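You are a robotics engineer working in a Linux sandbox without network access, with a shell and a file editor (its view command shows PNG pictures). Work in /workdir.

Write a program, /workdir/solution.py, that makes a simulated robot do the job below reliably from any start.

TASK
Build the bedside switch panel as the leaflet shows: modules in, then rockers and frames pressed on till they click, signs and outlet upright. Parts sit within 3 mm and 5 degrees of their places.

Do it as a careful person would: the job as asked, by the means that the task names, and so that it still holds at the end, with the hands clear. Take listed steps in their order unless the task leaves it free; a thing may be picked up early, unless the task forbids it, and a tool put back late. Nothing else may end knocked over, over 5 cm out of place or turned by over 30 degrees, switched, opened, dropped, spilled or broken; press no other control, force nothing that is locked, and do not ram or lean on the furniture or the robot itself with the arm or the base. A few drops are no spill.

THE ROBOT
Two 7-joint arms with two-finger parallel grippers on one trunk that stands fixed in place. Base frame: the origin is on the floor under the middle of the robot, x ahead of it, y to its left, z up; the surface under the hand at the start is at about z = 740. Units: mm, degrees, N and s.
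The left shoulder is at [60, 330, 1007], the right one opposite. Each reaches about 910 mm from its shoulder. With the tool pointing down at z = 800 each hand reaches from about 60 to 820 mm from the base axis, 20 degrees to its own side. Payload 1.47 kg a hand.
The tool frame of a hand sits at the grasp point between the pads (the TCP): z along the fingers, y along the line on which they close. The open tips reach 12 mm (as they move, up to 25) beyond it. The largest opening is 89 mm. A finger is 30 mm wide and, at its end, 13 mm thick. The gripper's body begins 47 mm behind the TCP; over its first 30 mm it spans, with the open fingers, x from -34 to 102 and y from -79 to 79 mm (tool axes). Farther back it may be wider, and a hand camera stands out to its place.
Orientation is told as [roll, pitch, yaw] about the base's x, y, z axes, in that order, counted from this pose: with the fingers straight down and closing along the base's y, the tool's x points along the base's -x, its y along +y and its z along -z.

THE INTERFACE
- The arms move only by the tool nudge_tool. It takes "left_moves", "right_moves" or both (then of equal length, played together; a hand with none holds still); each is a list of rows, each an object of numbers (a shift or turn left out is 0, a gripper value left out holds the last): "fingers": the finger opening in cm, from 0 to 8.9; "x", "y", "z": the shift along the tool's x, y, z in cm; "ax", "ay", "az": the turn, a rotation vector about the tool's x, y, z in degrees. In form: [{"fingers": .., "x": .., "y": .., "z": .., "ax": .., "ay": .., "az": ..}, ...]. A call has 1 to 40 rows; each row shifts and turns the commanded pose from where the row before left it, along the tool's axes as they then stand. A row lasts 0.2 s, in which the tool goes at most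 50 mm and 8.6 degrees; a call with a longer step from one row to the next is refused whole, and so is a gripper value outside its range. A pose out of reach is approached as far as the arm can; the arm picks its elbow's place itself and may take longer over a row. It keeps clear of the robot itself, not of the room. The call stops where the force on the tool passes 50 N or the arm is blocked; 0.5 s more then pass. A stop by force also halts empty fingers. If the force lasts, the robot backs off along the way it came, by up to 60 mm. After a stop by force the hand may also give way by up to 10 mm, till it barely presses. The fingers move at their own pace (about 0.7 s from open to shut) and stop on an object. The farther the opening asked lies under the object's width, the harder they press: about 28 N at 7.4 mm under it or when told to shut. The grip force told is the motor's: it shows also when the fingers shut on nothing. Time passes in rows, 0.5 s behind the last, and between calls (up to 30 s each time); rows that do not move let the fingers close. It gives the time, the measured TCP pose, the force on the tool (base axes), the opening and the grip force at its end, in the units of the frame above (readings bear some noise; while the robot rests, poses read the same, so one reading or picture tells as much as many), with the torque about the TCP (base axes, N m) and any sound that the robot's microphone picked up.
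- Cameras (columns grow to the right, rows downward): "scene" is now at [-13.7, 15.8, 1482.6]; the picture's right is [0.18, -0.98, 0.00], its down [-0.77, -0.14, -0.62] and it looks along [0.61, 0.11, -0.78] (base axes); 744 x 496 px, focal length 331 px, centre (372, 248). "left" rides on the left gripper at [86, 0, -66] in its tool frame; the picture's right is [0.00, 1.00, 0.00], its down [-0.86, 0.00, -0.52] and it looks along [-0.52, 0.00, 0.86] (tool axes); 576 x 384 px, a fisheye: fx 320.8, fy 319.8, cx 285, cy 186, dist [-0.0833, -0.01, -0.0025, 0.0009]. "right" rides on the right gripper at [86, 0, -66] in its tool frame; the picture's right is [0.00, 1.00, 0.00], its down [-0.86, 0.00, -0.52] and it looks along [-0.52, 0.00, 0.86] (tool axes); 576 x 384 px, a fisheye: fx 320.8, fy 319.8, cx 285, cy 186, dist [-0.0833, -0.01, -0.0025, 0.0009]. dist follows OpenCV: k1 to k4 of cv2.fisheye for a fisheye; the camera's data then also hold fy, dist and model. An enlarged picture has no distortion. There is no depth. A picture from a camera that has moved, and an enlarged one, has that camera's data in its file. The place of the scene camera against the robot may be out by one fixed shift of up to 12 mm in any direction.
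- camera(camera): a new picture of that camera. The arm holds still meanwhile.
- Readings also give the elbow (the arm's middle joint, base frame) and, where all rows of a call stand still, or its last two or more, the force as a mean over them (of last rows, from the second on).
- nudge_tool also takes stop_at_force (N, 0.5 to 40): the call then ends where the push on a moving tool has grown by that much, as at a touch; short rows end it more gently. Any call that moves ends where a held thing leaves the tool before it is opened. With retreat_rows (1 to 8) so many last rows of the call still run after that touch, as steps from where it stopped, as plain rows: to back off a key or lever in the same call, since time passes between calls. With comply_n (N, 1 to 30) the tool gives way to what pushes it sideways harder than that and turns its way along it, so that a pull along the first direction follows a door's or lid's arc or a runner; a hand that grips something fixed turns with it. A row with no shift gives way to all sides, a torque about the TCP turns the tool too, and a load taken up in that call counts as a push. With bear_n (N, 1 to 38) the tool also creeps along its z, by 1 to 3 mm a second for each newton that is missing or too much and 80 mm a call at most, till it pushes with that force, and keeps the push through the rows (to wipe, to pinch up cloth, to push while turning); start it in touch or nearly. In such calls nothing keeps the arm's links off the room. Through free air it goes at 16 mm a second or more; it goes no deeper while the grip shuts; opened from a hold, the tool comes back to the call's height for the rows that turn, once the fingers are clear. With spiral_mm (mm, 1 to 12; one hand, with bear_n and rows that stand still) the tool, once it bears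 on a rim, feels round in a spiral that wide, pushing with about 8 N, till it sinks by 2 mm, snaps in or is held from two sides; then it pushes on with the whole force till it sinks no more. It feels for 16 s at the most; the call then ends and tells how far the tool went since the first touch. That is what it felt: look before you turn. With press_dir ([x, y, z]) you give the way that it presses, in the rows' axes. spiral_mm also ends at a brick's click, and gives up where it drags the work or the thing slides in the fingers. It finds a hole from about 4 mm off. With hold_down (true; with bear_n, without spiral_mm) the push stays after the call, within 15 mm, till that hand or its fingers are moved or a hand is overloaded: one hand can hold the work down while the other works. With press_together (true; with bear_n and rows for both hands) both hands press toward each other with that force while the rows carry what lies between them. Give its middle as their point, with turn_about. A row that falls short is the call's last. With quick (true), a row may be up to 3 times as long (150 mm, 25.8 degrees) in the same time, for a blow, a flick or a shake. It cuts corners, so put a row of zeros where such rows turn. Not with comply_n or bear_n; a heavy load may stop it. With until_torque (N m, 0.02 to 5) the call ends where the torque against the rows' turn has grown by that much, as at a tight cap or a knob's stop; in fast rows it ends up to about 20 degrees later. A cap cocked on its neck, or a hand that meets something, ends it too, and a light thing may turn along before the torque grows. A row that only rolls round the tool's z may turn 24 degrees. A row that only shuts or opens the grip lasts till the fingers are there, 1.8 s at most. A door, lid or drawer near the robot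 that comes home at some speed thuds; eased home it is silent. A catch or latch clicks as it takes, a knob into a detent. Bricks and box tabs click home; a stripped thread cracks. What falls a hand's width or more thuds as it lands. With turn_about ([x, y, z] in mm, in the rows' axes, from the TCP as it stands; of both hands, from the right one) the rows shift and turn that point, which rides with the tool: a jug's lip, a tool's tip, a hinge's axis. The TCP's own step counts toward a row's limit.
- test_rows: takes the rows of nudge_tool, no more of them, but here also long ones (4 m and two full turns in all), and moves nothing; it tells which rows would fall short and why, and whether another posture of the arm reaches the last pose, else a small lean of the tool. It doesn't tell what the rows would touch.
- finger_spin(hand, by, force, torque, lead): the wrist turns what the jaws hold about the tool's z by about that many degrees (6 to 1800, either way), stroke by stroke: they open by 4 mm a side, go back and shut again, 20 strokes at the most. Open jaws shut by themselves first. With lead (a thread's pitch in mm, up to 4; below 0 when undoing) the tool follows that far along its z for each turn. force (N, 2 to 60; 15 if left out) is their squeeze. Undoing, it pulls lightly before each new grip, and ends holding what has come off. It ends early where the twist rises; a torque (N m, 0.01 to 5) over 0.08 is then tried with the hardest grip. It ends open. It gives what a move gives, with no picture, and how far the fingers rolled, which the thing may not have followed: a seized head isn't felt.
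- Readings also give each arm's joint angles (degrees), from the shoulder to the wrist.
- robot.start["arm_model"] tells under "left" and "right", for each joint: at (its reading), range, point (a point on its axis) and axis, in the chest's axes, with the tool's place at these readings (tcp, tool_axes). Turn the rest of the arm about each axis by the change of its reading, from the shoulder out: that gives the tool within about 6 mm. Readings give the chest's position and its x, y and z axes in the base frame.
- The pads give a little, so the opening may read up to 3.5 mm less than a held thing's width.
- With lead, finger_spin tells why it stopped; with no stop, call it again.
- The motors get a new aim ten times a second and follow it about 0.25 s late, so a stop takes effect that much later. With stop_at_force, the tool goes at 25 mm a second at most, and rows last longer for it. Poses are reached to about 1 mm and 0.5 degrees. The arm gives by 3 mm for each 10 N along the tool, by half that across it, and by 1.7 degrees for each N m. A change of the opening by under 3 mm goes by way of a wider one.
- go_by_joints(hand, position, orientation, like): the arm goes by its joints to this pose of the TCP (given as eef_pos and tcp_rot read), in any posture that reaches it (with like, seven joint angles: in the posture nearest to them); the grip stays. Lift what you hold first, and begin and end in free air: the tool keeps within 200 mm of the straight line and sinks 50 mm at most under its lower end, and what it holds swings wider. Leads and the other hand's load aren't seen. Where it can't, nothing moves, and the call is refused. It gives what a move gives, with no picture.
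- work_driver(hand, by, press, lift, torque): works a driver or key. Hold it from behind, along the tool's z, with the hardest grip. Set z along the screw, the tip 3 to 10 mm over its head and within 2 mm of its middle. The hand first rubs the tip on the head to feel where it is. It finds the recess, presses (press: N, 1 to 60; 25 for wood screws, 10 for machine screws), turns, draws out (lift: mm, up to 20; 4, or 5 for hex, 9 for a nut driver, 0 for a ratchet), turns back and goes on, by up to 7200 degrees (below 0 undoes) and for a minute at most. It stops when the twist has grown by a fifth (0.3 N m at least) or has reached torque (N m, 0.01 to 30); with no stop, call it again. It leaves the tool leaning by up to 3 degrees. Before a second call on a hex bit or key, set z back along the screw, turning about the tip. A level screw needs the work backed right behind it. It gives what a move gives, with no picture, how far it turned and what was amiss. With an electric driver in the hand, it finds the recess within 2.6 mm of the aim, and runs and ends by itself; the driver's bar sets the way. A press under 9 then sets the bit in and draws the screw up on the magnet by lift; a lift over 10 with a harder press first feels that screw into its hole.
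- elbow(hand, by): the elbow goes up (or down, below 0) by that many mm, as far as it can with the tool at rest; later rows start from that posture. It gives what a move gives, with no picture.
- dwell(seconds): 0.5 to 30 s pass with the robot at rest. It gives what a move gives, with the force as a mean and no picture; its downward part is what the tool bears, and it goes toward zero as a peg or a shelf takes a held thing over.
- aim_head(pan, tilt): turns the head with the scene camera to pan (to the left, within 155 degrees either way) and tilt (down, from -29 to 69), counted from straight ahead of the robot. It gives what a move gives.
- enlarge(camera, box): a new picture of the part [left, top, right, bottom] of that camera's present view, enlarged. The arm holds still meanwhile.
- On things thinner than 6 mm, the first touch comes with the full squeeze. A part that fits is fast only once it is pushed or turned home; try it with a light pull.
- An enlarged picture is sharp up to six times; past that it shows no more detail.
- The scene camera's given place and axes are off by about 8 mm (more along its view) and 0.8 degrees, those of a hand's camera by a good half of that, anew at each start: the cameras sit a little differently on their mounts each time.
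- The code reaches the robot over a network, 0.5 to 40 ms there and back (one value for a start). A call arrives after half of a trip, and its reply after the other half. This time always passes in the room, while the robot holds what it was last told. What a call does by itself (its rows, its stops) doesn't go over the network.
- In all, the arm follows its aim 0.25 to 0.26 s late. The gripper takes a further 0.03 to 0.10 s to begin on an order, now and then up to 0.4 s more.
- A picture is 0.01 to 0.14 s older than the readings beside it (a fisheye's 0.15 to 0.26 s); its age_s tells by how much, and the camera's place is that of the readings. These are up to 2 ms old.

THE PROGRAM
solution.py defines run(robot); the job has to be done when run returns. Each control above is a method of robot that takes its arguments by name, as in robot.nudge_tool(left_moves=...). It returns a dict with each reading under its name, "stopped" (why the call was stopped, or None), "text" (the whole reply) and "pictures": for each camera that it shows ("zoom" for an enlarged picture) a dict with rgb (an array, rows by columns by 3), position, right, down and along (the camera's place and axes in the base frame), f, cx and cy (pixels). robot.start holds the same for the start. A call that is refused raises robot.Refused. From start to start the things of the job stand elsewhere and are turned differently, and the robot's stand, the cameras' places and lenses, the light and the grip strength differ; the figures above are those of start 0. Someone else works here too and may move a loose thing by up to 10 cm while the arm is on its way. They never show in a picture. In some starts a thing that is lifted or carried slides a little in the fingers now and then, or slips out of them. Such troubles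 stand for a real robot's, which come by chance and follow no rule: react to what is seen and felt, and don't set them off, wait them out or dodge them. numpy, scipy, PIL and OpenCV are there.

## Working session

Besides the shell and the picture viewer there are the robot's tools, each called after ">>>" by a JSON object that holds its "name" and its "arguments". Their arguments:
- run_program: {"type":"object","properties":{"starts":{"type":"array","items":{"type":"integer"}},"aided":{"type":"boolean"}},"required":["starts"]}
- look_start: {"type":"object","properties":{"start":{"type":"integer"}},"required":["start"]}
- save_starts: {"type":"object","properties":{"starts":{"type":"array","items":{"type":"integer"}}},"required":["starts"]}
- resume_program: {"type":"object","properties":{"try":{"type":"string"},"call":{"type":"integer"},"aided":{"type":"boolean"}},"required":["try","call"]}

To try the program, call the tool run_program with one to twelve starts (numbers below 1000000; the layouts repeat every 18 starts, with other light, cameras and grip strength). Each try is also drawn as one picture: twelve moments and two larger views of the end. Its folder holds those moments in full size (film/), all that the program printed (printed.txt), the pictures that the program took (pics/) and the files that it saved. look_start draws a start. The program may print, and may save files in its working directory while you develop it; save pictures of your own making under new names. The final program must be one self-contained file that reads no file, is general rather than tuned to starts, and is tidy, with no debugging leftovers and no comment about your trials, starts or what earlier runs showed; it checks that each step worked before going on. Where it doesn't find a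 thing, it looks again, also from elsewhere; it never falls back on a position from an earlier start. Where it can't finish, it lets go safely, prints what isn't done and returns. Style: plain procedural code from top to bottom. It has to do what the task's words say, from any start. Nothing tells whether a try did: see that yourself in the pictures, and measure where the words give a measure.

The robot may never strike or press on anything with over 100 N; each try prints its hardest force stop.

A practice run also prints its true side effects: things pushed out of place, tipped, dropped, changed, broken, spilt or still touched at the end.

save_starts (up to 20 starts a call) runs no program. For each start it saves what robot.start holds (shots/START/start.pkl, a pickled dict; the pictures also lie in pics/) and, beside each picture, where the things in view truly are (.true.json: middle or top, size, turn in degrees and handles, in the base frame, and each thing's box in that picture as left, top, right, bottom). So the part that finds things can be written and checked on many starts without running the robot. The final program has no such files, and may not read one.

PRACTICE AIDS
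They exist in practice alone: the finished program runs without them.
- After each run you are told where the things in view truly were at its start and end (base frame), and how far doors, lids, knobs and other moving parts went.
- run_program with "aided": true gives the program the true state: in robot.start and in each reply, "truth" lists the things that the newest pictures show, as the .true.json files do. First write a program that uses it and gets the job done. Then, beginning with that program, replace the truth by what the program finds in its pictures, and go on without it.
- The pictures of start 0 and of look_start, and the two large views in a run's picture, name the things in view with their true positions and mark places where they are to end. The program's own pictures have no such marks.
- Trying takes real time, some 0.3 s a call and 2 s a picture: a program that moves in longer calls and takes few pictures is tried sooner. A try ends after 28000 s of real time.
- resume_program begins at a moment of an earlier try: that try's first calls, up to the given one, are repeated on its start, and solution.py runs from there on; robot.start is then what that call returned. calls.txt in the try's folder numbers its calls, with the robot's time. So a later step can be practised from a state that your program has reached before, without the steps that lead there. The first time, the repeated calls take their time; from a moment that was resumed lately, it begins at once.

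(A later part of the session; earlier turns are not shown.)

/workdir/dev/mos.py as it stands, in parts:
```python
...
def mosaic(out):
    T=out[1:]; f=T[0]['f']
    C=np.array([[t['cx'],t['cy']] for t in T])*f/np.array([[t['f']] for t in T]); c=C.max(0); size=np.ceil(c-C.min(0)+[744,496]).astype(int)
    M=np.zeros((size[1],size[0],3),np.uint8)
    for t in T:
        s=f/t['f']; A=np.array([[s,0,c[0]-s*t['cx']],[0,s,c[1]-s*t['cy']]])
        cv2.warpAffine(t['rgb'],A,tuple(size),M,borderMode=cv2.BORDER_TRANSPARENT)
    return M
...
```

>>> {"name": "run_program", "arguments": {"starts": [12,13,14,15,16,17]}}

```text
start 12: the program ran to its end; ended at 9 s after 13 calls; force stops 0; side effects: none; picture: runs/013_start12/film.png
truly, at the start (base frame, mm): wide switch module middle [634.0, -9.0, 767.0], turned 22.0 degrees; wide switch module middle [657.0, -231.0, 767.0], turned 19.0 degrees; wide switch module middle [759.0, 313.0, 767.0], turned 115.0 degrees; wide switch module middle [700.0, -98.0, 767.0], turned -14.0 degrees; narrow switch module middle [504.0, 230.0, 767.0], turned 130.0 degrees; narrow switch module middle [435.0, 171.0, 757.0], turned -178.0 degrees; narrow switch module middle [628.0, -109.0, 767.0], turned -50.0 degrees; outlet module middle [783.0, -294.0, 765.0], turned -3.0 degrees; wide rocker middle [776.0, -85.0, 752.0], turned -79.0 degrees; wide rocker middle [754.0, 140.0, 754.0], turned 96.0 degrees; wide rocker middle [734.0, -411.0, 751.0], turned -15.0 degrees; wide rocker middle [634.0, 70.0, 754.0], turned -156.0 degrees; narrow rocker middle [768.0, 253.0, 754.0], turned -109.0 degrees; narrow rocker middle [430.0, -214.0, 744.0], turned 179.0 degrees; narrow rocker middle [703.0, 230.0, 754.0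], turned 130.0 degrees; cover frame middle [488.0, 340.0, 756.0], turned -67.0 degrees
truly, at the end (base frame, mm): wide switch module middle [634.0, -9.0, 767.0], turned 22.0 degrees; wide switch module middle [657.0, -231.0, 767.0], turned 19.0 degrees; wide switch module middle [759.0, 313.0, 767.0], turned 115.0 degrees; wide switch module middle [700.0, -98.0, 767.0], turned -14.0 degrees; narrow switch module middle [504.0, 230.0, 767.0], turned 130.0 degrees; narrow switch module middle [435.0, 171.0, 757.0], turned -178.0 degrees; narrow switch module middle [628.0, -109.0, 767.0], turned -50.0 degrees; outlet module middle [783.0, -294.0, 765.0], turned -3.0 degrees; wide rocker middle [776.0, -85.0, 752.0], turned -79.0 degrees; wide rocker middle [754.0, 140.0, 754.0], turned 96.0 degrees; wide rocker middle [734.0, -411.0, 751.0], turned -15.0 degrees; wide rocker middle [634.0, 70.0, 754.0], turned -156.0 degrees; narrow rocker middle [768.0, 253.0, 754.0], turned -109.0 degrees; narrow rocker middle [430.0, -214.0, 744.0], turned 179.0 degrees; narrow rocker middle [703.0, 230.0, 754.0], turned 130.0 degrees; cover frame middle [488.0, 340.0, 756.0], turned -67.0 degrees

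start 13: the program ran to its end; ended at 9 s after 13 calls; force stops 0; side effects: none; picture: runs/013_start13/film.png
truly, at the start (base frame, mm): wide switch module middle [548.0, 82.0, 767.0], turned -90.0 degrees; wide switch module middle [548.0, -115.0, 767.0], turned -90.0 degrees; wide switch module middle [567.0, 261.0, 767.0], turned 64.0 degrees; wide switch module middle [535.0, -31.0, 767.0], turned 64.0 degrees; narrow switch module middle [712.0, 184.0, 749.0], turned -30.0 degrees; narrow switch module middle [582.0, 199.0, 767.0], turned -121.0 degrees; narrow switch module middle [696.0, 308.0, 757.0], turned 110.0 degrees; outlet module middle [533.0, -244.0, 768.0], turned 103.0 degrees; wide rocker middle [651.0, -54.0, 754.0], turned -89.0 degrees; wide rocker middle [421.0, 418.0, 754.0], turned 139.0 degrees; wide rocker middle [572.0, -356.0, 752.0], turned 150.0 degrees; wide rocker middle [552.0, 127.0, 754.0], turned 91.0 degrees; narrow rocker middle [478.0, 425.0, 754.0], turned 163.0 degrees; narrow rocker middle [590.0, 33.0, 754.0], turned 85.0 degrees; narrow rocker middle [674.0, 20.0, 753.0], turned 94.0 degrees; cover frame middle [456.0, 312.0, 756.0], turned -16.0 degrees
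truly, at the end (base frame, mm): wide switch module middle [548.0, 82.0, 767.0], turned -90.0 degrees; wide switch module middle [548.0, -115.0, 767.0], turned -90.0 degrees; wide switch module middle [567.0, 261.0, 767.0], turned 64.0 degrees; wide switch module middle [535.0, -31.0, 767.0], turned 64.0 degrees; narrow switch module middle [712.0, 184.0, 749.0], turned -30.0 degrees; narrow switch module middle [582.0, 199.0, 767.0], turned -121.0 degrees; narrow switch module middle [696.0, 308.0, 757.0], turned 110.0 degrees; outlet module middle [533.0, -244.0, 768.0], turned 103.0 degrees; wide rocker middle [651.0, -54.0, 754.0], turned -89.0 degrees; wide rocker middle [421.0, 418.0, 754.0], turned 139.0 degrees; wide rocker middle [572.0, -356.0, 752.0], turned 150.0 degrees; wide rocker middle [552.0, 127.0, 754.0], turned 91.0 degrees; narrow rocker middle [478.0, 425.0, 754.0], turned 163.0 degrees; narrow rocker middle [590.0, 33.0, 754.0], turned 85.0 degrees; narrow rocker middle [674.0, 20.0, 753.0], turned 94.0 degrees; cover frame middle [456.0, 312.0, 756.0], turned -16.0 degrees

start 14: the program ran to its end; ended at 9 s after 13 calls; force stops 0; side effects: none; picture: runs/013_start14/film.png
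truly, at the start (base frame, mm): wide switch module middle [507.0, 259.0, 767.0], turned -120.0 degrees; wide switch module middle [613.0, -152.0, 755.0], turned -4.0 degrees; wide switch module middle [602.0, 321.0, 757.0], turned 38.0 degrees; wide switch module middle [448.0, -48.0, 767.0], turned -90.0 degrees; narrow switch module middle [408.0, 332.0, 767.0], turned -147.0 degrees; narrow switch module middle [517.0, 92.0, 767.0], turned 160.0 degrees; narrow switch module middle [423.0, 49.0, 767.0], turned 165.0 degrees; outlet module middle [444.0, -152.0, 768.0], turned 160.0 degrees; wide rocker middle [528.0, -168.0, 754.0], turned 16.0 degrees; wide rocker middle [560.0, 194.0, 754.0], turned -64.0 degrees; wide rocker middle [432.0, -339.0, 754.0], turned 42.0 degrees; wide rocker middle [239.0, 175.0, 744.0], turned -174.0 degrees; narrow rocker middle [368.0, 435.0, 752.0], turned 69.0 degrees; narrow rocker middle [420.0, -240.0, 754.0], turned -176.0 degrees; narrow rocker middle [591.0, 59.0, 744.0], turned -179.0 degrees; cover frame middle [325.0, 325.0, 756.0], turned -90.0 degrees
truly, at the end (base frame, mm): wide switch module middle [507.0, 259.0, 767.0], turned -120.0 degrees; wide switch module middle [613.0, -152.0, 755.0], turned -4.0 degrees; wide switch module middle [602.0, 321.0, 757.0], turned 38.0 degrees; wide switch module middle [448.0, -48.0, 767.0], turned -90.0 degrees; narrow switch module middle [408.0, 332.0, 767.0], turned -147.0 degrees; narrow switch module middle [517.0, 92.0, 767.0], turned 160.0 degrees; narrow switch module middle [423.0, 49.0, 767.0], turned 165.0 degrees; outlet module middle [444.0, -152.0, 768.0], turned 160.0 degrees; wide rocker middle [528.0, -168.0, 754.0], turned 16.0 degrees; wide rocker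 middle [560.0, 194.0, 754.0], turned -64.0 degrees; wide rocker middle [432.0, -339.0, 754.0], turned 42.0 degrees; wide rocker middle [239.0, 175.0, 744.0], turned -174.0 degrees; narrow rocker middle [368.0, 435.0, 752.0], turned 69.0 degrees; narrow rocker middle [420.0, -240.0, 754.0], turned -176.0 degrees; narrow rocker middle [591.0, 59.0, 744.0], turned -179.0 degrees; cover frame middle [325.0, 325.0, 756.0], turned -90.0 degrees

start 15: the program ran to its end; ended at 9 s after 13 calls; force stops 0; side effects: none; picture: runs/013_start15/film.png
truly, at the start (base frame, mm): wide switch module middle [692.0, 358.0, 757.0], turned -11.0 degrees; wide switch module middle [634.0, -76.0, 767.0], turned 44.0 degrees; wide switch module middle [486.0, 508.0, 767.0], turned -179.0 degrees; wide switch module middle [715.0, 67.0, 755.0], turned 3.0 degrees; narrow switch module middle [688.0, 464.0, 762.0], turned 66.0 degrees; narrow switch module middle [628.0, 68.0, 767.0], turned -13.0 degrees; narrow switch module middle [559.0, 259.0, 767.0], turned -47.0 degrees; outlet module middle [548.0, -93.0, 768.0], turned -90.0 degrees; wide rocker middle [545.0, 325.0, 754.0], turned -96.0 degrees; wide rocker middle [695.0, 256.0, 744.0], turned -176.0 degrees; wide rocker middle [665.0, -143.0, 754.0], turned -55.0 degrees; wide rocker middle [631.0, 166.0, 754.0], turned 72.0 degrees; narrow rocker middle [618.0, 388.0, 754.0], turned 104.0 degrees; narrow rocker middle [575.0, 81.0, 754.0], turned 94.0 degrees; narrow rocker middle [647.0, 268.0, 754.0], turned -169.0 degrees; cover frame middle [378.0, 426.0, 756.0], turned 176.0 degrees
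truly, at the end (base frame, mm): wide switch module middle [692.0, 358.0, 757.0], turned -11.0 degrees; wide switch module middle [634.0, -76.0, 767.0], turned 44.0 degrees; wide switch module middle [486.0, 508.0, 767.0], turned -179.0 degrees; wide switch module middle [715.0, 67.0, 755.0], turned 3.0 degrees; narrow switch module middle [688.0, 464.0, 762.0], turned 66.0 degrees; narrow switch module middle [628.0, 68.0, 767.0], turned -13.0 degrees; narrow switch module middle [559.0, 259.0, 767.0], turned -47.0 degrees; outlet module middle [548.0, -93.0, 768.0], turned -90.0 degrees; wide rocker middle [545.0, 325.0, 754.0], turned -96.0 degrees; wide rocker middle [695.0, 256.0, 744.0], turned -176.0 degrees; wide rocker middle [665.0, -143.0, 754.0], turned -55.0 degrees; wide rocker middle [631.0, 166.0, 754.0], turned 72.0 degrees; narrow rocker middle [618.0, 388.0, 754.0], turned 104.0 degrees; narrow rocker middle [575.0, 81.0, 754.0], turned 94.0 degrees; narrow rocker middle [647.0, 268.0, 754.0], turned -169.0 degrees; cover frame middle [378.0, 426.0, 756.0], turned 176.0 degrees

start 16: the program ran to its end; ended at 9 s after 13 calls; force stops 0; side effects: none; picture: runs/013_start16/film.png
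truly, at the start (base frame, mm): wide switch module middle [639.0, 18.0, 757.0], turned -13.0 degrees; wide switch module middle [463.0, -306.0, 767.0], turned -143.0 degrees; wide switch module middle [383.0, 374.0, 767.0], turned -2.0 degrees; wide switch module middle [498.0, -98.0, 767.0], turned -90.0 degrees; narrow switch module middle [580.0, 141.0, 767.0], turned -84.0 degrees; narrow switch module middle [488.0, -20.0, 767.0], turned -31.0 degrees; narrow switch module middle [295.0, -114.0, 757.0], turned 178.0 degrees; outlet module middle [358.0, -387.0, 768.0], turned -106.0 degrees; wide rocker middle [484.0, -230.0, 754.0], turned 76.0 degrees; wide rocker middle [661.0, 266.0, 744.0], turned -115.0 degrees; wide rocker middle [571.0, -242.0, 754.0], turned 6.0 degrees; wide rocker middle [578.0, 60.0, 754.0], turned -90.0 degrees; narrow rocker middle [568.0, -53.0, 754.0], turned 64.0 degrees; narrow rocker middle [484.0, -379.0, 754.0], turned -123.0 degrees; narrow rocker middle [506.0, 104.0, 754.0], turned 167.0 degrees; cover frame middle [345.0, 267.0, 756.0], turned -168.0 degrees
truly, at the end (base frame, mm): wide switch module middle [639.0, 18.0, 757.0], turned -13.0 degrees; wide switch module middle [463.0, -306.0, 767.0], turned -143.0 degrees; wide switch module middle [383.0, 374.0, 767.0], turned -2.0 degrees; wide switch module middle [498.0, -98.0, 767.0], turned -90.0 degrees; narrow switch module middle [580.0, 141.0, 767.0], turned -84.0 degrees; narrow switch module middle [488.0, -20.0, 767.0], turned -31.0 degrees; narrow switch module middle [295.0, -114.0, 757.0], turned 178.0 degrees; outlet module middle [358.0, -387.0, 768.0], turned -106.0 degrees; wide rocker middle [484.0, -230.0, 754.0], turned 76.0 degrees; wide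 rocker middle [661.0, 266.0, 744.0], turned -115.0 degrees; wide rocker middle [571.0, -242.0, 754.0], turned 6.0 degrees; wide rocker middle [578.0, 60.0, 754.0], turned -90.0 degrees; narrow rocker middle [568.0, -53.0, 754.0], turned 64.0 degrees; narrow rocker middle [484.0, -379.0, 754.0], turned -123.0 degrees; narrow rocker middle [506.0, 104.0, 754.0], turned 167.0 degrees; cover frame middle [345.0, 267.0, 756.0], turned -168.0 degrees

start 17: the program ran to its end; ended at 9 s after 13 calls; force stops 0; side effects: none; picture: runs/013_start17/film.png
truly, at the start (base frame, mm): wide switch module middle [688.0, 61.0, 762.0], turned 65.0 degrees; wide switch module middle [467.0, -248.0, 767.0], turned -32.0 degrees; wide switch module middle [531.0, 329.0, 767.0], turned -96.0 degrees; wide switch module middle [578.0, 78.0, 767.0], turned 5.0 degrees; narrow switch module middle [691.0, 346.0, 757.0], turned -169.0 degrees; narrow switch module middle [661.0, 160.0, 767.0], turned 152.0 degrees; narrow switch module middle [655.0, 508.0, 767.0], turned 131.0 degrees; outlet module middle [548.0, -93.0, 768.0], turned -90.0 degrees; wide rocker middle [651.0, -114.0, 754.0], turned 90.0 degrees; wide rocker middle [610.0, 290.0, 754.0], turned -70.0 degrees; wide rocker middle [628.0, -70.0, 754.0], turned -90.0 degrees; wide rocker middle [532.0, 252.0, 754.0], turned 118.0 degrees; narrow rocker middle [576.0, 167.0, 754.0], turned -53.0 degrees; narrow rocker middle [680.0, -204.0, 749.0], turned 0.0 degrees; narrow rocker middle [661.0, 10.0, 754.0], turned -80.0 degrees; cover frame middle [431.0, 489.0, 756.0], turned 91.0 degrees
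truly, at the end (base frame, mm): wide switch module middle [688.0, 61.0, 762.0], turned 65.0 degrees; wide switch module middle [467.0, -248.0, 767.0], turned -32.0 degrees; wide switch module middle [531.0, 329.0, 767.0], turned -96.0 degrees; wide switch module middle [578.0, 78.0, 767.0], turned 5.0 degrees; narrow switch module middle [691.0, 346.0, 757.0], turned -169.0 degrees; narrow switch module middle [661.0, 160.0, 767.0], turned 152.0 degrees; narrow switch module middle [655.0, 508.0, 767.0], turned 131.0 degrees; outlet module middle [548.0, -93.0, 768.0], turned -90.0 degrees; wide rocker middle [651.0, -114.0, 754.0], turned 90.0 degrees; wide rocker middle [610.0, 290.0, 754.0], turned -70.0 degrees; wide rocker middle [628.0, -70.0, 754.0], turned -90.0 degrees; wide rocker middle [532.0, 252.0, 754.0], turned 118.0 degrees; narrow rocker middle [576.0, 167.0, 754.0], turned -53.0 degrees; narrow rocker middle [680.0, -204.0, 749.0], turned 0.0 degrees; narrow rocker middle [661.0, 10.0, 754.0], turned -80.0 degrees; cover frame middle [431.0, 489.0, 756.0], turned 91.0 degrees
```

```bash
cd /workdir; ls runs | tr '\n' ' '
```

```text
002_start1 003_start0 004_start0 006_start0 007_start0 008_start0 009_start0 010_start0 011_start18 011_start23 011_start30 012_start0 012_start1 012_start10 012_start11 012_start2 012_start3 012_start4 012_start5 012_start6 012_start7 012_start8 012_start9 013_start12 013_start13 013_start14 013_start15 013_start16 013_start17 
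```

```bash
cd /workdir; ls; ls dev src runs | head -80; cat dev/lib0.py
```

```text
dev
pics
runs
shots
solution.py
src
start0
dev:
__pycache__
base.py
cal0.py
dims.py
lib0.py
mont.py
mos.py
p.sh
r2.py
rect.py

runs:
002_start1
003_start0
004_start0
006_start0
007_start0
008_start0
009_start0
010_start0
011_start18
011_start23
011_start30
012_start0
012_start1
012_start10
012_start11
012_start2
012_start3
012_start4
012_start5
012_start6
012_start7
012_start8
012_start9
013_start12
013_start13
013_start14
013_start15
013_start16
013_start17

src:
import math, pickle, time
import numpy as np, cv2
from scipy.spatial.transform import Rotation
from types import SimpleNamespace
X,Y,Z=np.eye(3)
SHOULDER={'left':np.array([60.,330,1007]),'right':np.array([60.,-330,1007])}
def rot(v): return Rotation.from_rotvec(np.asarray(v,float),degrees=True).as_matrix()
def rotvec(R): return Rotation.from_matrix(R).as_rotvec(degrees=True)
def pose(p=(0,0,0),R=np.eye(3)):
    T=np.eye(4);T[:3,:3]=R;T[:3,3]=p;return T
def wrap(a): return (a+180)%360-180
DOWN=np.diag([-1.,1,-1])
def down(p,yaw,pitch=0): return pose(p,rot(Z*yaw)@DOWN@rot(Y*pitch))
def azimuth(h,p): d=p-SHOULDER[h]; return math.degrees(math.atan2(d[1],d[0]))
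def split(h,T):
    z=T[:3,2]; a=np.cross(-Z,z); s=np.linalg.norm(a)
    swing=a/max(s,1e-9)*math.degrees(math.atan2(s,-z[2]))
    x=rot(-swing)@T[:3,0]
    return swing,wrap(math.degrees(math.atan2(x[1],x[0]))-azimuth(h,T[:3,3]))
def join(h,p,swing,w): return pose(p,rot(swing)@down(p,w+azimuth(h,p)+180)[:3,:3])
def line(h,A,B,step=45,turn=8,j7=None):
    (sa,wa),(sb,wb)=split(h,A),split(h,B)
    if j7 is not None and abs(j7)>100 and abs(wa+j7)>180: wa-=360*np.sign(wa)
    d=B[:3,3]-A[:3,3]
    n=max(1,math.ceil(np.linalg.norm(d)/step))
    while True:
        P=[join(h,A[:3,3]+t*d,sa+t*(sb-sa),wa+t*(wb-wa)) for t in np.linspace(0,1,n+1)]
        m=max(np.linalg.norm(rotvec(a[:3,:3].T@b[:3,:3])) for a,b in zip(P,P[1:]))
        if m<=turn: return P
        n=math.ceil(n*m/turn)
def rows_of(P,f=None):
    out=[]
    for a,b in zip(P,P[1:]):
        D=np.linalg.inv(a)@b
        r=dict(zip(('x','y','z','ax','ay','az'),map(float,np.r_[D[:3,3]/10,rotvec(D[:3,:3])])))
        if f is not None: r['fingers']=f/10
        out.append(r)
    return out
class B:
    def __init__(s,robot):
        s.r=robot; s.last=dict(robot.start); s.log=[]; s.aim={h:s.tcp(h) for h in SHOULDER}; s.t0=time.time()
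    def upd(s,r):
        s.last.update({k:v for k,v in r.items() if k!='pictures'}); return r
    def tcp(s,h): return pose(s.last[h+'_eef_pos'],Rotation.from_euler('xyz',s.last[h+'_tcp_rot'],degrees=True).as_matrix()@DOWN)
    def home(s,h,T):
        p=T[:3,3]; az=azimuth(h,p); w=split(h,T)[1]
        like=[az if h=='right' else -az,0,0,120,0,70,-w]
        r=s.upd(s.r.go_by_joints(hand=h,position=p.tolist(),orientation=Rotation.from_matrix(T[:3,:3]@DOWN).as_euler('xyz',degrees=True).tolist(),like=like))
        s.aim[h]=T; s.say(h,r,'home')
    def go(s,h,T,f=None,step=45,turn=8,still=0,say=None,**kw):
        rows=rows_of(line(h,s.aim[h],T,step,turn,s.last[h+'_joint angles'][6]),f)+[{}]*still
        while rows:
            r=s.upd(s.r.nudge_tool(**{h+'_moves':rows[:40]},**kw)); rows=rows[40:]
            if r['stopped']: break
        s.aim[h]=s.tcp(h) if r['stopped'] or 'out of reach' in r['text'] or 'bear_n' in kw or 'comply_n' in kw else T
        if say or r['stopped']: s.say(h,r,say)
        return r
    def raw(s,h,rows,say='raw',**kw):
        r=s.upd(s.r.nudge_tool(**{h+'_moves':rows},**kw)); s.aim[h]=s.tcp(h); s.say(h,r,say); return r
    def say(s,h,r,tag=''):
        ex=[l for l in r['text'].split('\n') if not l.startswith(('left_','right_','chest','time_s','head pan')) and 'joints allow' not in l]
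        print(tag,r['time_s'],f'({time.time()-s.t0:.0f})',h[0],r[h+'_eef_pos'],r[h+'_tcp_rot'],'err',np.round(s.tcp(h)[:3,3]-s.aim[h][:3,3],1),'F',r[h+'_contact_force'],'op',r[h+'_opening'],r[h+'_finger_force'],ex or '')
    def grip(s,h,f):
        r=s.upd(s.r.nudge_tool(**{h+'_moves':[dict(fingers=f/10)]})); s.say(h,r,'grip'); return r
    def shot(s,h,pt,span,tag=''):
        T=s.tcp(h); c=s.r.start['pictures'][h]
        A=T[:3,:3]@np.array([[0,1,0],[-.856,0,-.517],[-.517,0,.856]]).T
        v=A.T@(np.array(pt)-T[:3,3]-T[:3,:3]@[86,0,-66.]); th=np.arccos(v[2]/np.linalg.norm(v)); k=c['dist']
        u=v[:2]/max(1e-9,np.linalg.norm(v[:2]))*th*(1+k[0]*th**2+k[1]*th**4)*c['f']+[c['cx'],c['cy']]
        u[0]=np.clip(u[0],span/2,576-span/2);u[1]=np.clip(u[1],span/2,384-span/2)
        r=s.r.enlarge(camera=h,box=[int(x) for x in (u[0]-span/2,u[1]-span/2,u[0]+span/2,u[1]+span/2)])
        z=dict(r['pictures']['zoom'],hand=h,tcp=T,tag=tag,joints=s.last[h+'_joint angles'],opening=s.last[h+'_opening'],truth=r.get('truth'))
        s.log.append(z); return z
    def save(s): pickle.dump(s.log,open('log.pkl','wb'))
def lookpose(pt,yaw,pitch,dist,ang=25):
    R=down((0,0,0),yaw,pitch)[:3,:3]
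    a=np.radians(ang); d=np.array([-np.sin(a),0,np.cos(a)])
    return pose(np.array(pt)-R@(np.array([86,0,-66.])+d*dist),R)
def exact(b,h,T,f=None,tol=.4,n=5,say='exact'):
    r=b.go(h,T,f,still=2)
    for i in range(n):
        e=T[:3,3]-b.tcp(h)[:3,3]
        if np.linalg.norm(e*[1,1,.6])<tol: break
        r=b.go(h,pose(b.aim[h][:3,3]+e*(.9 if i==0 else .6),T[:3,:3]),still=1)
    print(say,i,np.round(b.tcp(h)[:3,3]-T[:3,3],1),np.round(rotvec(b.tcp(h)[:3,:3]@T[:3,:3].T),1))
    return r
def rel(b,h,d,**kw): return b.go(h,pose(b.aim[h][:3,3]+d,b.aim[h][:3,:3]),**kw)
```

```bash
cd /workdir; cat solution.py; cat dev/mos.py; cat dev/mont.py; cat dev/p.sh; cat dev/cal0.py; cat dev/dims.py
```

```text
import sys
sys.path.insert(0,'/workdir/dev')
from lib0 import *
def run(robot):
    b=B(robot)
    for h,s in (('left',1),('right',-1)):
        T=down([200,s*620,1060],-s*110); p=T[:3,3]; az=azimuth(h,p); w=split(h,T)[1]
        robot.go_by_joints(hand=h,position=p.tolist(),orientation=[0,0,-s*110],like=[-s*az,-30,0,140,0,80,-w])
    robot.aim_head(pan=5,tilt=55)
    r=robot.camera(camera='scene'); c=r['pictures']['scene']; out=[c]; truth=r.get('truth')
    P=np.array([[x,y,740] for x,ys in ((170,(-480,560)),(880,(-560,660))) for y in ys]+[[1000,0,1030]])
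    q=(P-c['position'])@np.array([c['right'],c['down'],c['along']]).T; u=q[:,:2]/q[:,2:]*c['f']+[c['cx'],c['cy']]
    lo=np.maximum(u.min(0),0);hi=np.minimum(u.max(0),[744,496]); 
    size=np.array([744,496])*c['f']/1300; n=np.ceil((hi-lo)/size).astype(int)
    for y in np.linspace(lo[1],hi[1]-size[1],n[1]):
        for x in np.linspace(lo[0],hi[0]-size[0],n[0]):
            out.append(robot.enlarge(camera='scene',box=[int(x),int(y),int(x+size[0]),int(y+size[1])])['pictures']['zoom'])
    pickle.dump((out,truth),open('scene.pkl','wb'))

import pickle,numpy as np,cv2,sys
def mosaic(out):
    T=out[1:]; f=T[0]['f']
    C=np.array([[t['cx'],t['cy']] for t in T])*f/np.array([[t['f']] for t in T]); c=C.max(0); size=np.ceil(c-C.min(0)+[744,496]).astype(int)
    M=np.zeros((size[1],size[0],3),np.uint8)
    for t in T:
        s=f/t['f']; A=np.array([[s,0,c[0]-s*t['cx']],[0,s,c[1]-s*t['cy']]])
        cv2.warpAffine(t['rgb'],A,tuple(size),M,borderMode=cv2.BORDER_TRANSPARENT)
    return M
if __name__=='__main__':
    out,_=pickle.load(open(sys.argv[1],'rb')); M=mosaic(out); print(M.shape,[t['f'] for t in out])
    cv2.imwrite(sys.argv[2],M[...,::-1])
import sys
from PIL import Image, ImageDraw
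def mont(files,out,cols=3,w=576):
    ims=[Image.open(f).convert('RGB') for f in files]
    ims=[im.resize((w,int(im.height*w/im.width))) for im in ims]
    h=max(im.height for im in ims)
    W=Image.new('RGB',(cols*w,h*((len(ims)+cols-1)//cols)))
    for i,im in enumerate(ims):
        ImageDraw.Draw(im).text((3,3),'/'.join(files[i].split('/')[-3:]),fill=(255,0,255))
        W.paste(im,((i%cols)*w,(i//cols)*h))
    W.save(out)
if __name__=='__main__':
    mont(sys.argv[4:],sys.argv[1],int(sys.argv[2]),int(sys.argv[3]))
d=$(ls -d /workdir/runs/*/ | tail -1); echo $d; sed 's/joints allow a turn about the tool.s z of//' $d/printed.txt | cut -c1-${1:-260}
import sys; sys.path.insert(0,'dev')
from rect import *
from scipy.spatial.transform import Rotation as Rot
from scipy.optimize import least_squares
L=[z for z in pickle.load(open(sys.argv[1],"rb")) if z.get("tag","panel")=="panel"]
def model(d):
    pitch,hl,a,b=d; P=[];T=[]
    for k in range(4):
        c=(k-1.5)*pitch
        for s in (1,-1):
            for t in np.linspace(-.9,.9,15):
                P+= [(c+t*hl,s*a,0),(c+t*hl,s*b,0)]; T+=[(1,0,0)]*2
            for t in np.linspace(.2,.8,5):
                P+= [(c+hl,s*(a+t*(b-a)),0),(c-hl,s*(a+t*(b-a)),0)]; T+=[(0,1,0)]*2
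    P=np.array(P);T=np.array(T,float)
    N=np.zeros_like(P)
    for i,p in enumerate(P):
        c=(np.round(p[0]/pitch+1.5)-1.5)*pitch
        if T[i,0]: N[i,1]=np.sign(np.sign(p[1])*(a+b)/2-p[1])
        else: N[i,0]=np.sign(c-p[0])
    return P,T,N
def pr(z,x,P):
    A=np.array([z['right'],z['down'],z['along']]).T
    U,_,V=np.linalg.svd(A);A=U@V
    o=x[4:10] if z['hand']=='right' else x[10:16]
    t=z['position']+A@o[:3]; A=A@Rot.from_rotvec(o[3:],degrees=True).as_matrix()
    W=P@Rot.from_euler('z',x[3],degrees=True).as_matrix().T+x[:3]
    v=(W-t)@A
    return v[:,:2]/v[:,2:]*z['f']+[z['cx'],z['cy']]
x=np.r_[430.3,139.5,777,-89.8,-.1,1.65,-2.2,0,.37,0,np.zeros(6),89,36,22.5,38]
for rad in (14,10,6,4,3,3):
    obs=[]
    P,T,N=model(x[16:])
    for z in L:
        u=pr(z,x,P); t=pr(z,x,P+T)-u; t/=np.linalg.norm(t,axis=1)[:,None]; n=t[:,::-1]*[1,-1]
        n*=np.sign(((pr(z,x,P+N)-u)*n).sum(1))[:,None]
        s=np.arange(-rad,rad+.1,.5)
        g=cv2.GaussianBlur(z['rgb'][...,1].astype(np.float32),(0,0),.7)
        q=(u[:,None]+s[None,:,None]*n[:,None]-.5).astype(np.float32)
        pf=cv2.remap(g,q[...,0],q[...,1],cv2.INTER_CUBIC)
        d=np.gradient(pf,axis=1)*2; k=np.clip(d.argmax(1),1,len(s)-2); i=np.arange(len(k))
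        off=s[k]+.5*.5*(d[i,k-1]-d[i,k+1])/(d[i,k-1]-2*d[i,k]+d[i,k+1]-1e-9)
        ok=(d[i,k]>6)&(u>rad+2).all(1)&(u<574-rad).all(1)&(abs(off)<rad)
        obs.append((ok,u+off[:,None]*n,n))
    def res(x,cat=True):
        P,_,_=model(x[16:])
        r=[((pr(z,x,P)-q)*n).sum(1)[ok] for z,(ok,q,n) in zip(L,obs)]
        return np.concatenate(r+[x[4:16]*.01]) if cat else r
    x=least_squares(res,x,loss='cauchy',f_scale=rad/6).x
print(np.round(x,2))
for z,r,(ok,q,n) in zip(L,res(x,False),obs):
    g=abs(r)<2
    sh=np.linalg.lstsq(n[ok][g],r[g],rcond=None)[0]
    print(z['hand'],len(r),np.round(np.median(abs(r)),2),np.round(sh,2),np.round(np.median(abs(r-n[ok]@sh)),2))
import sys; sys.path.insert(0,'dev')
from lib0 import *
from scipy.optimize import least_squares
np.set_printoptions(suppress=True,precision=2,linewidth=150)
L=pickle.load(open('runs/008_start0/log.pkl','rb'))
off=np.array([.28,.87,-1.53,-.17,.24,.06])
def view(z):
    A=np.array([z['right'],z['down'],z['along']]).T
    U,_,V=np.linalg.svd(A)
    im=cv2.GaussianBlur(np.log(z['rgb'].astype(np.float32)+20),(0,0),1.0)
    return dict(T=pose(z['position'],U@V)@pose(off[:3],rot(off[3:])),f=z['f'],c=np.array([z['cx'],z['cy']])-.5,im=im,rgb=z['rgb'])
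def proj(v,P):
    q=(P-v['T'][:3,3])@v['T'][:3,:3]; return q[:,:2]/q[:,2:]*v['f']+v['c']
def bx(w,l,z0,z1): return np.array([[-w/2,-l/2,z0],[w/2,l/2,z1]])
def samples(boxes,n=12):
    P=[];D=[]
    for b in boxes:
        for ax in range(3):
            o=[k for k in range(3) if k!=ax]
            for i in (0,1):
                for j in (0,1):
                    for t in np.linspace(.15,.85,n):
                        p=np.zeros(3);p[ax]=b[0,ax]+t*(b[1,ax]-b[0,ax]);p[o[0]]=b[i,o[0]];p[o[1]]=b[j,o[1]]
                        P.append(p);D.append(np.eye(3)[ax])
    return np.array(P),np.array(D)
def hidden(P,eye,boxes):
    d=eye-P; h=np.zeros(len(P),bool)
    for b in boxes:
        t0=(b[0]+.05-P)/d;t1=(b[1]-.05-P)/d
        a=np.minimum(t0,t1).max(1);c=np.maximum(t0,t1).min(1)
        h|=(a<c)&(c>0)
    return h
def mod(d): return [bx(d[0],d[1],0,d[2]),bx(d[3],d[4],d[2],d[5]),bx(d[6],d[7],d[5],d[8])]
def out(d): return [bx(d[0],d[1],0,d[2]),bx(d[3],d[4],d[2],d[5])]
def rock(d): return [bx(d[0],d[1],0,d[2])]
def fr(d): return [bx(d[0],d[1],0,d[2]),bx(d[3],d[4],0,d[2])]
def frocc(d): return [np.array([[s*d[3]/2,-d[1]/2,0],[s*d[0]/2,d[1]/2,d[2]]])[::1] for s in (1,)]+[np.array([[-d[0]/2,-d[1]/2,0],[-d[3]/2,d[1]/2,d[2]]]),np.array([[-d[0]/2,d[4]/2,0],[d[0]/2,d[1]/2,d[2]]]),np.array([[-d[0]/2,-d[1]/2,0],[d[0]/2,-d[4]/2,d[2]]])]
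ims=[]
for tag,x0,fn in (('wsm',[548,-15,-90,27,42,22,29.6,49,30,8,13,34],mod),('nsm',[530,120,-90,17,42,22,19.4,49,30,8,13,34],mod),('om',[548,-93,-90,57,42,22,60,50,36],out),('nr',[543,72,127,20,50,8],rock),('wr',[660,-102,-109,30,50,8],rock)):
    V=[view(z) for z in L if z['tag']==tag]; x=np.array(x0,float)
    def world(x):
        P,D=samples(fn(x[3:]));R=rot(Z*x[2]);return P,P@R.T+[x[0],x[1],748.3],D@R.T,R
    for rad in (10,7,5,4,3):
        obs=[];P,W,D,R=world(x)
        for v in V:
            eye=R.T@(v['T'][:3,3]-[x[0],x[1],748.3]); ok=~hidden(P,eye,fn(x[3:]))
            u=proj(v,W);t=proj(v,W+D)-u;t/=np.linalg.norm(t,axis=1)[:,None];n=t[:,::-1]*[1,-1]
            s=np.arange(-rad-1,rad+1.1,.5)
            pf=0
            for k in (-3,-1,1,3):
                q=(u[:,None]+s[None,:,None]*n[:,None]+k*t[:,None]).astype(np.float32); pf=pf+cv2.remap(v['im'],q[...,0],q[...,1],cv2.INTER_CUBIC)/4
            g=np.linalg.norm(np.gradient(pf,axis=1),axis=2)*2
            pk=(g>=np.roll(g,1,1))&(g>=np.roll(g,-1,1)); pk[:,[0,-1]]=0
            k=(pk*np.minimum(g,.1)*np.exp(-.5*(s/rad*1.3)**2)).argmax(1); gi=g[np.arange(len(k)),k]
            obs.append((ok&(gi>.02)&(k>0),u+s[k][:,None]*n,n))
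        def res(x):
            W=world(x)[1]
            return np.concatenate([((proj(v,W)-q)*n).sum(1)[ok] for v,(ok,q,n) in zip(V,obs)]+[(x-x0)*.3])
        x=least_squares(res,x,loss='cauchy',f_scale=rad/4).x
    print(tag,x,np.median(abs(res(x))))
    P,W,D,R=world(x)
    for v,(ok,q,n) in zip(V,obs):
        gx=cv2.Sobel(v['im'],cv2.CV_32F,1,0)/8;gy=cv2.Sobel(v['im'],cv2.CV_32F,0,1)/8
        g=np.clip(np.sqrt((gx**2+gy**2).sum(2))*4000,0,255).astype(np.uint8); im=np.dstack([g]*3)
        for u in proj(v,W)[ok]: cv2.circle(im,tuple(np.round(u).astype(int)),2,(0,0,255),-1)
        ims.append(im)
cv2.imwrite('pics/m.png',np.vstack([np.hstack(ims[i:i+3]) for i in (0,3)]))
```

```bash
cd /workdir; for s in 0 2 9 12 14 15; do d=$(ls -d runs/01[23]_start$s); python3 dev/mos.py $d/scene.pkl pics/mos$s.png; done
```

```text
(1362, 1897, 3) [330.9, 1302.6, 1302.6, 1302.6, 1302.6, 1302.6, 1302.6, 1292.3, 1292.3, 1292.3]
(1360, 1886, 3) [333.8, 1293.6, 1293.6, 1293.6, 1300.4, 1300.4, 1300.4, 1300.4, 1300.4, 1300.4]
(1361, 1895, 3) [317.3, 1300.8, 1300.8, 1300.8, 1290.1, 1290.1, 1290.1, 1300.8, 1300.8, 1300.8]
(1360, 1887, 3) [327.2, 1294.7, 1298.2, 1298.2, 1294.7, 1298.2, 1298.2, 1294.7, 1298.2, 1298.2]
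(1359, 1885, 3) [279.1, 1293.6, 1293.6, 1293.6, 1293.6, 1293.6, 1293.6, 1293.6, 1293.6, 1293.6]
(1367, 1894, 3) [372.4, 1300.9, 1294.8, 1300.9, 1300.9, 1294.8, 1300.9, 1300.9, 1294.8, 1300.9]
```

View /workdir/pics/mos0.png

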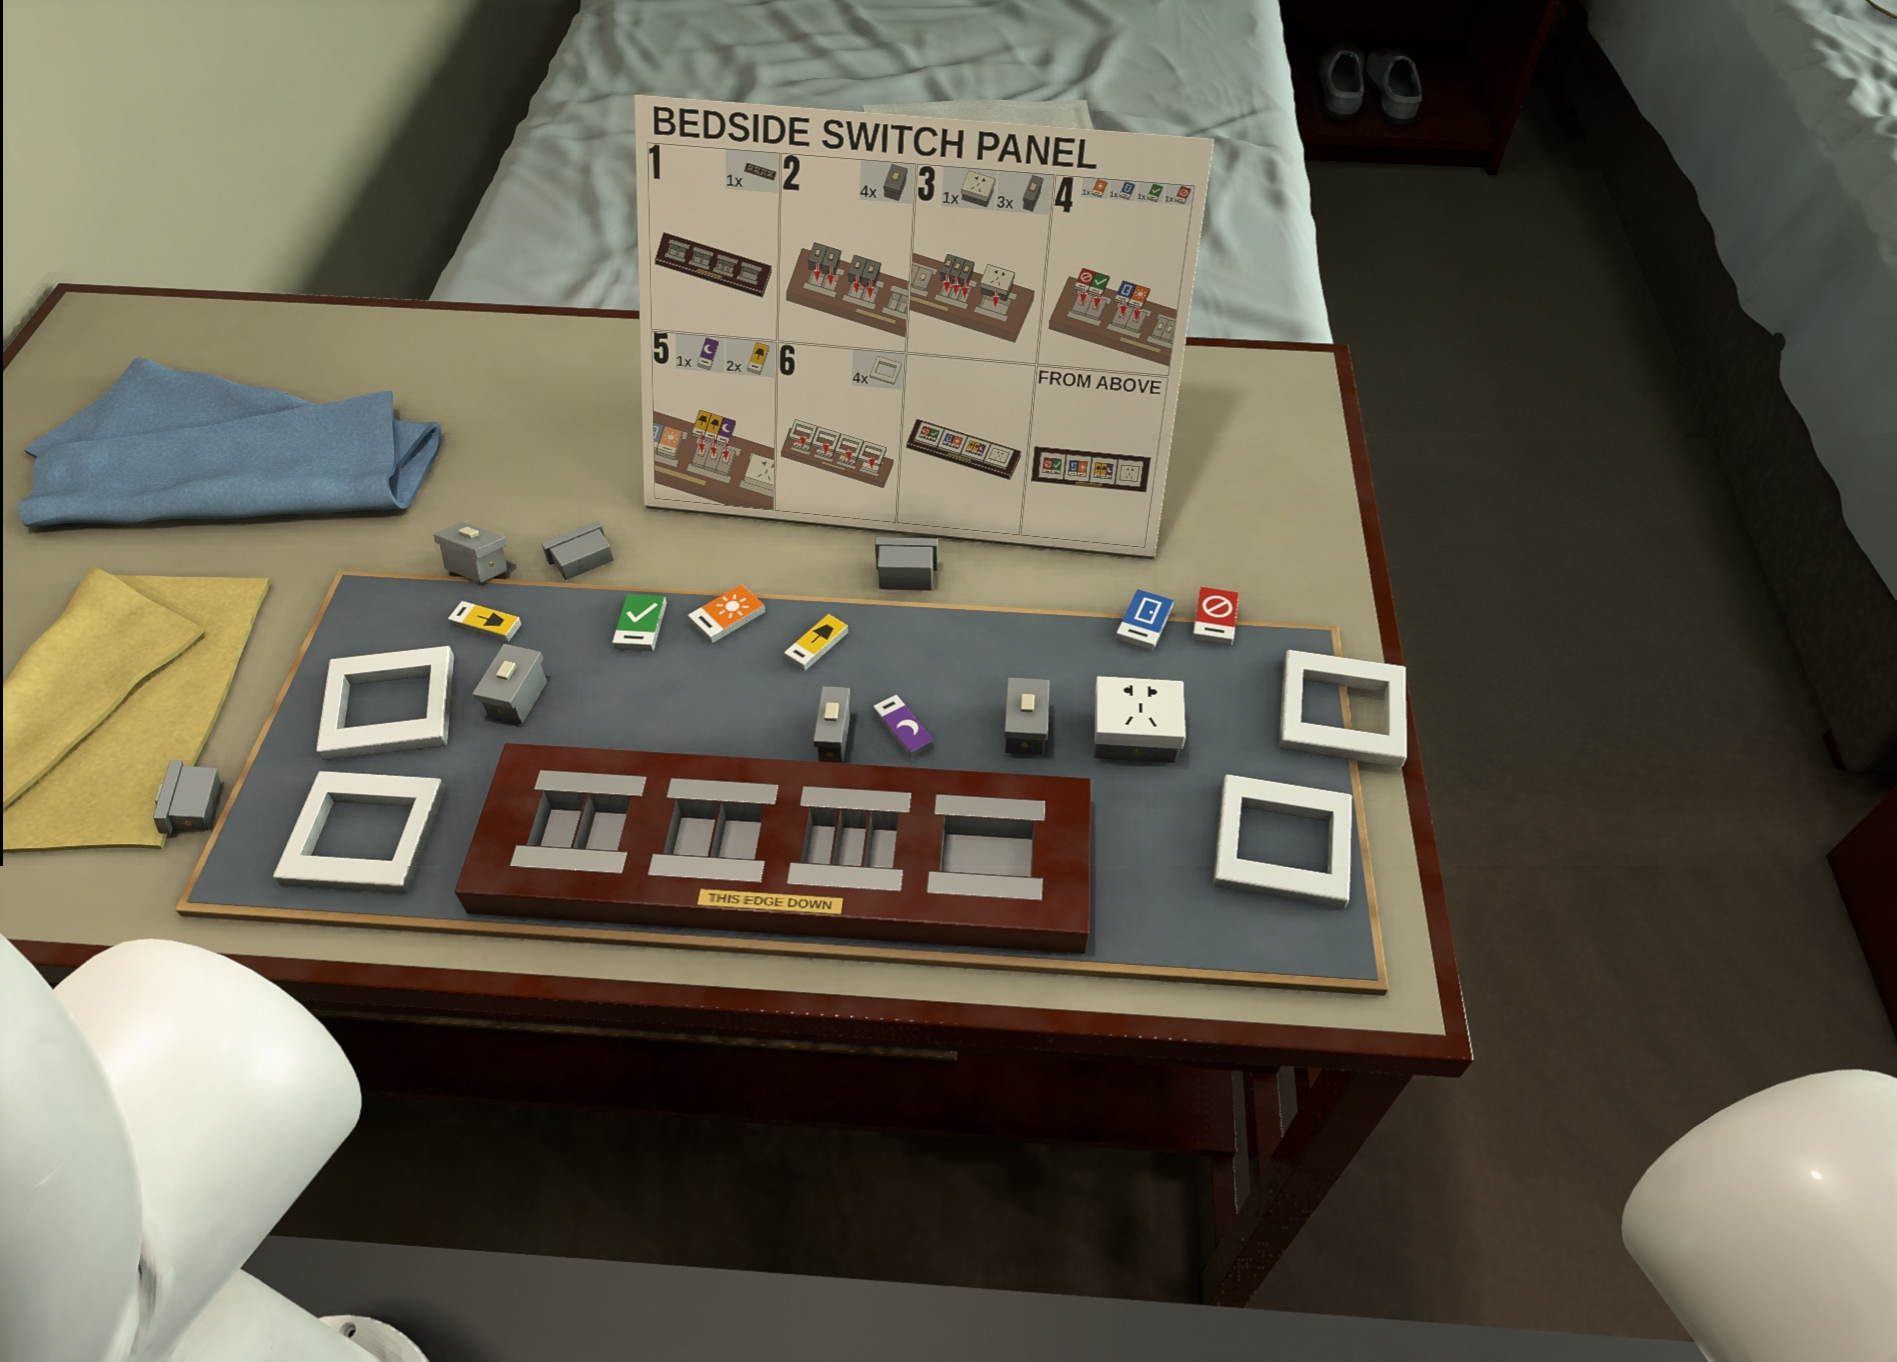

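```bash
cd /workdir; cat > dev/crops.py <<'E'
import pickle,numpy as np,cv2,sys,glob
sys.path.insert(0,'dev')
from mos import mosaic
def crop(s):
    out,_=pickle.load(open(glob.glob(f'runs/01[23]_start{s}/scene.pkl')[0],'rb')); M=mosaic(out)
    M=M[380:1230,:1800].copy(); cv2.putText(M,str(s),(20,60),0,2,(255,0,255),3); return M
S=list(map(int,sys.argv[2:])); ims=[cv2.resize(crop(s),(1000,472),interpolation=cv2.INTER_AREA) for s in S]
if len(ims)%2: ims.append(ims[0]*0)
cv2.imwrite(sys.argv[1],np.vstack([np.hstack(ims[i:i+2]) for i in range(0,len(ims),2)])[...,::-1])
E
python3 dev/crops.py pics/a.png 1 2 3 4 5 6; python3 dev/crops.py pics/b.png 7 8 9 10 11 12;python3 dev/crops.py pics/c.png 13 14 15 16 17
```

```text
(no output)
```

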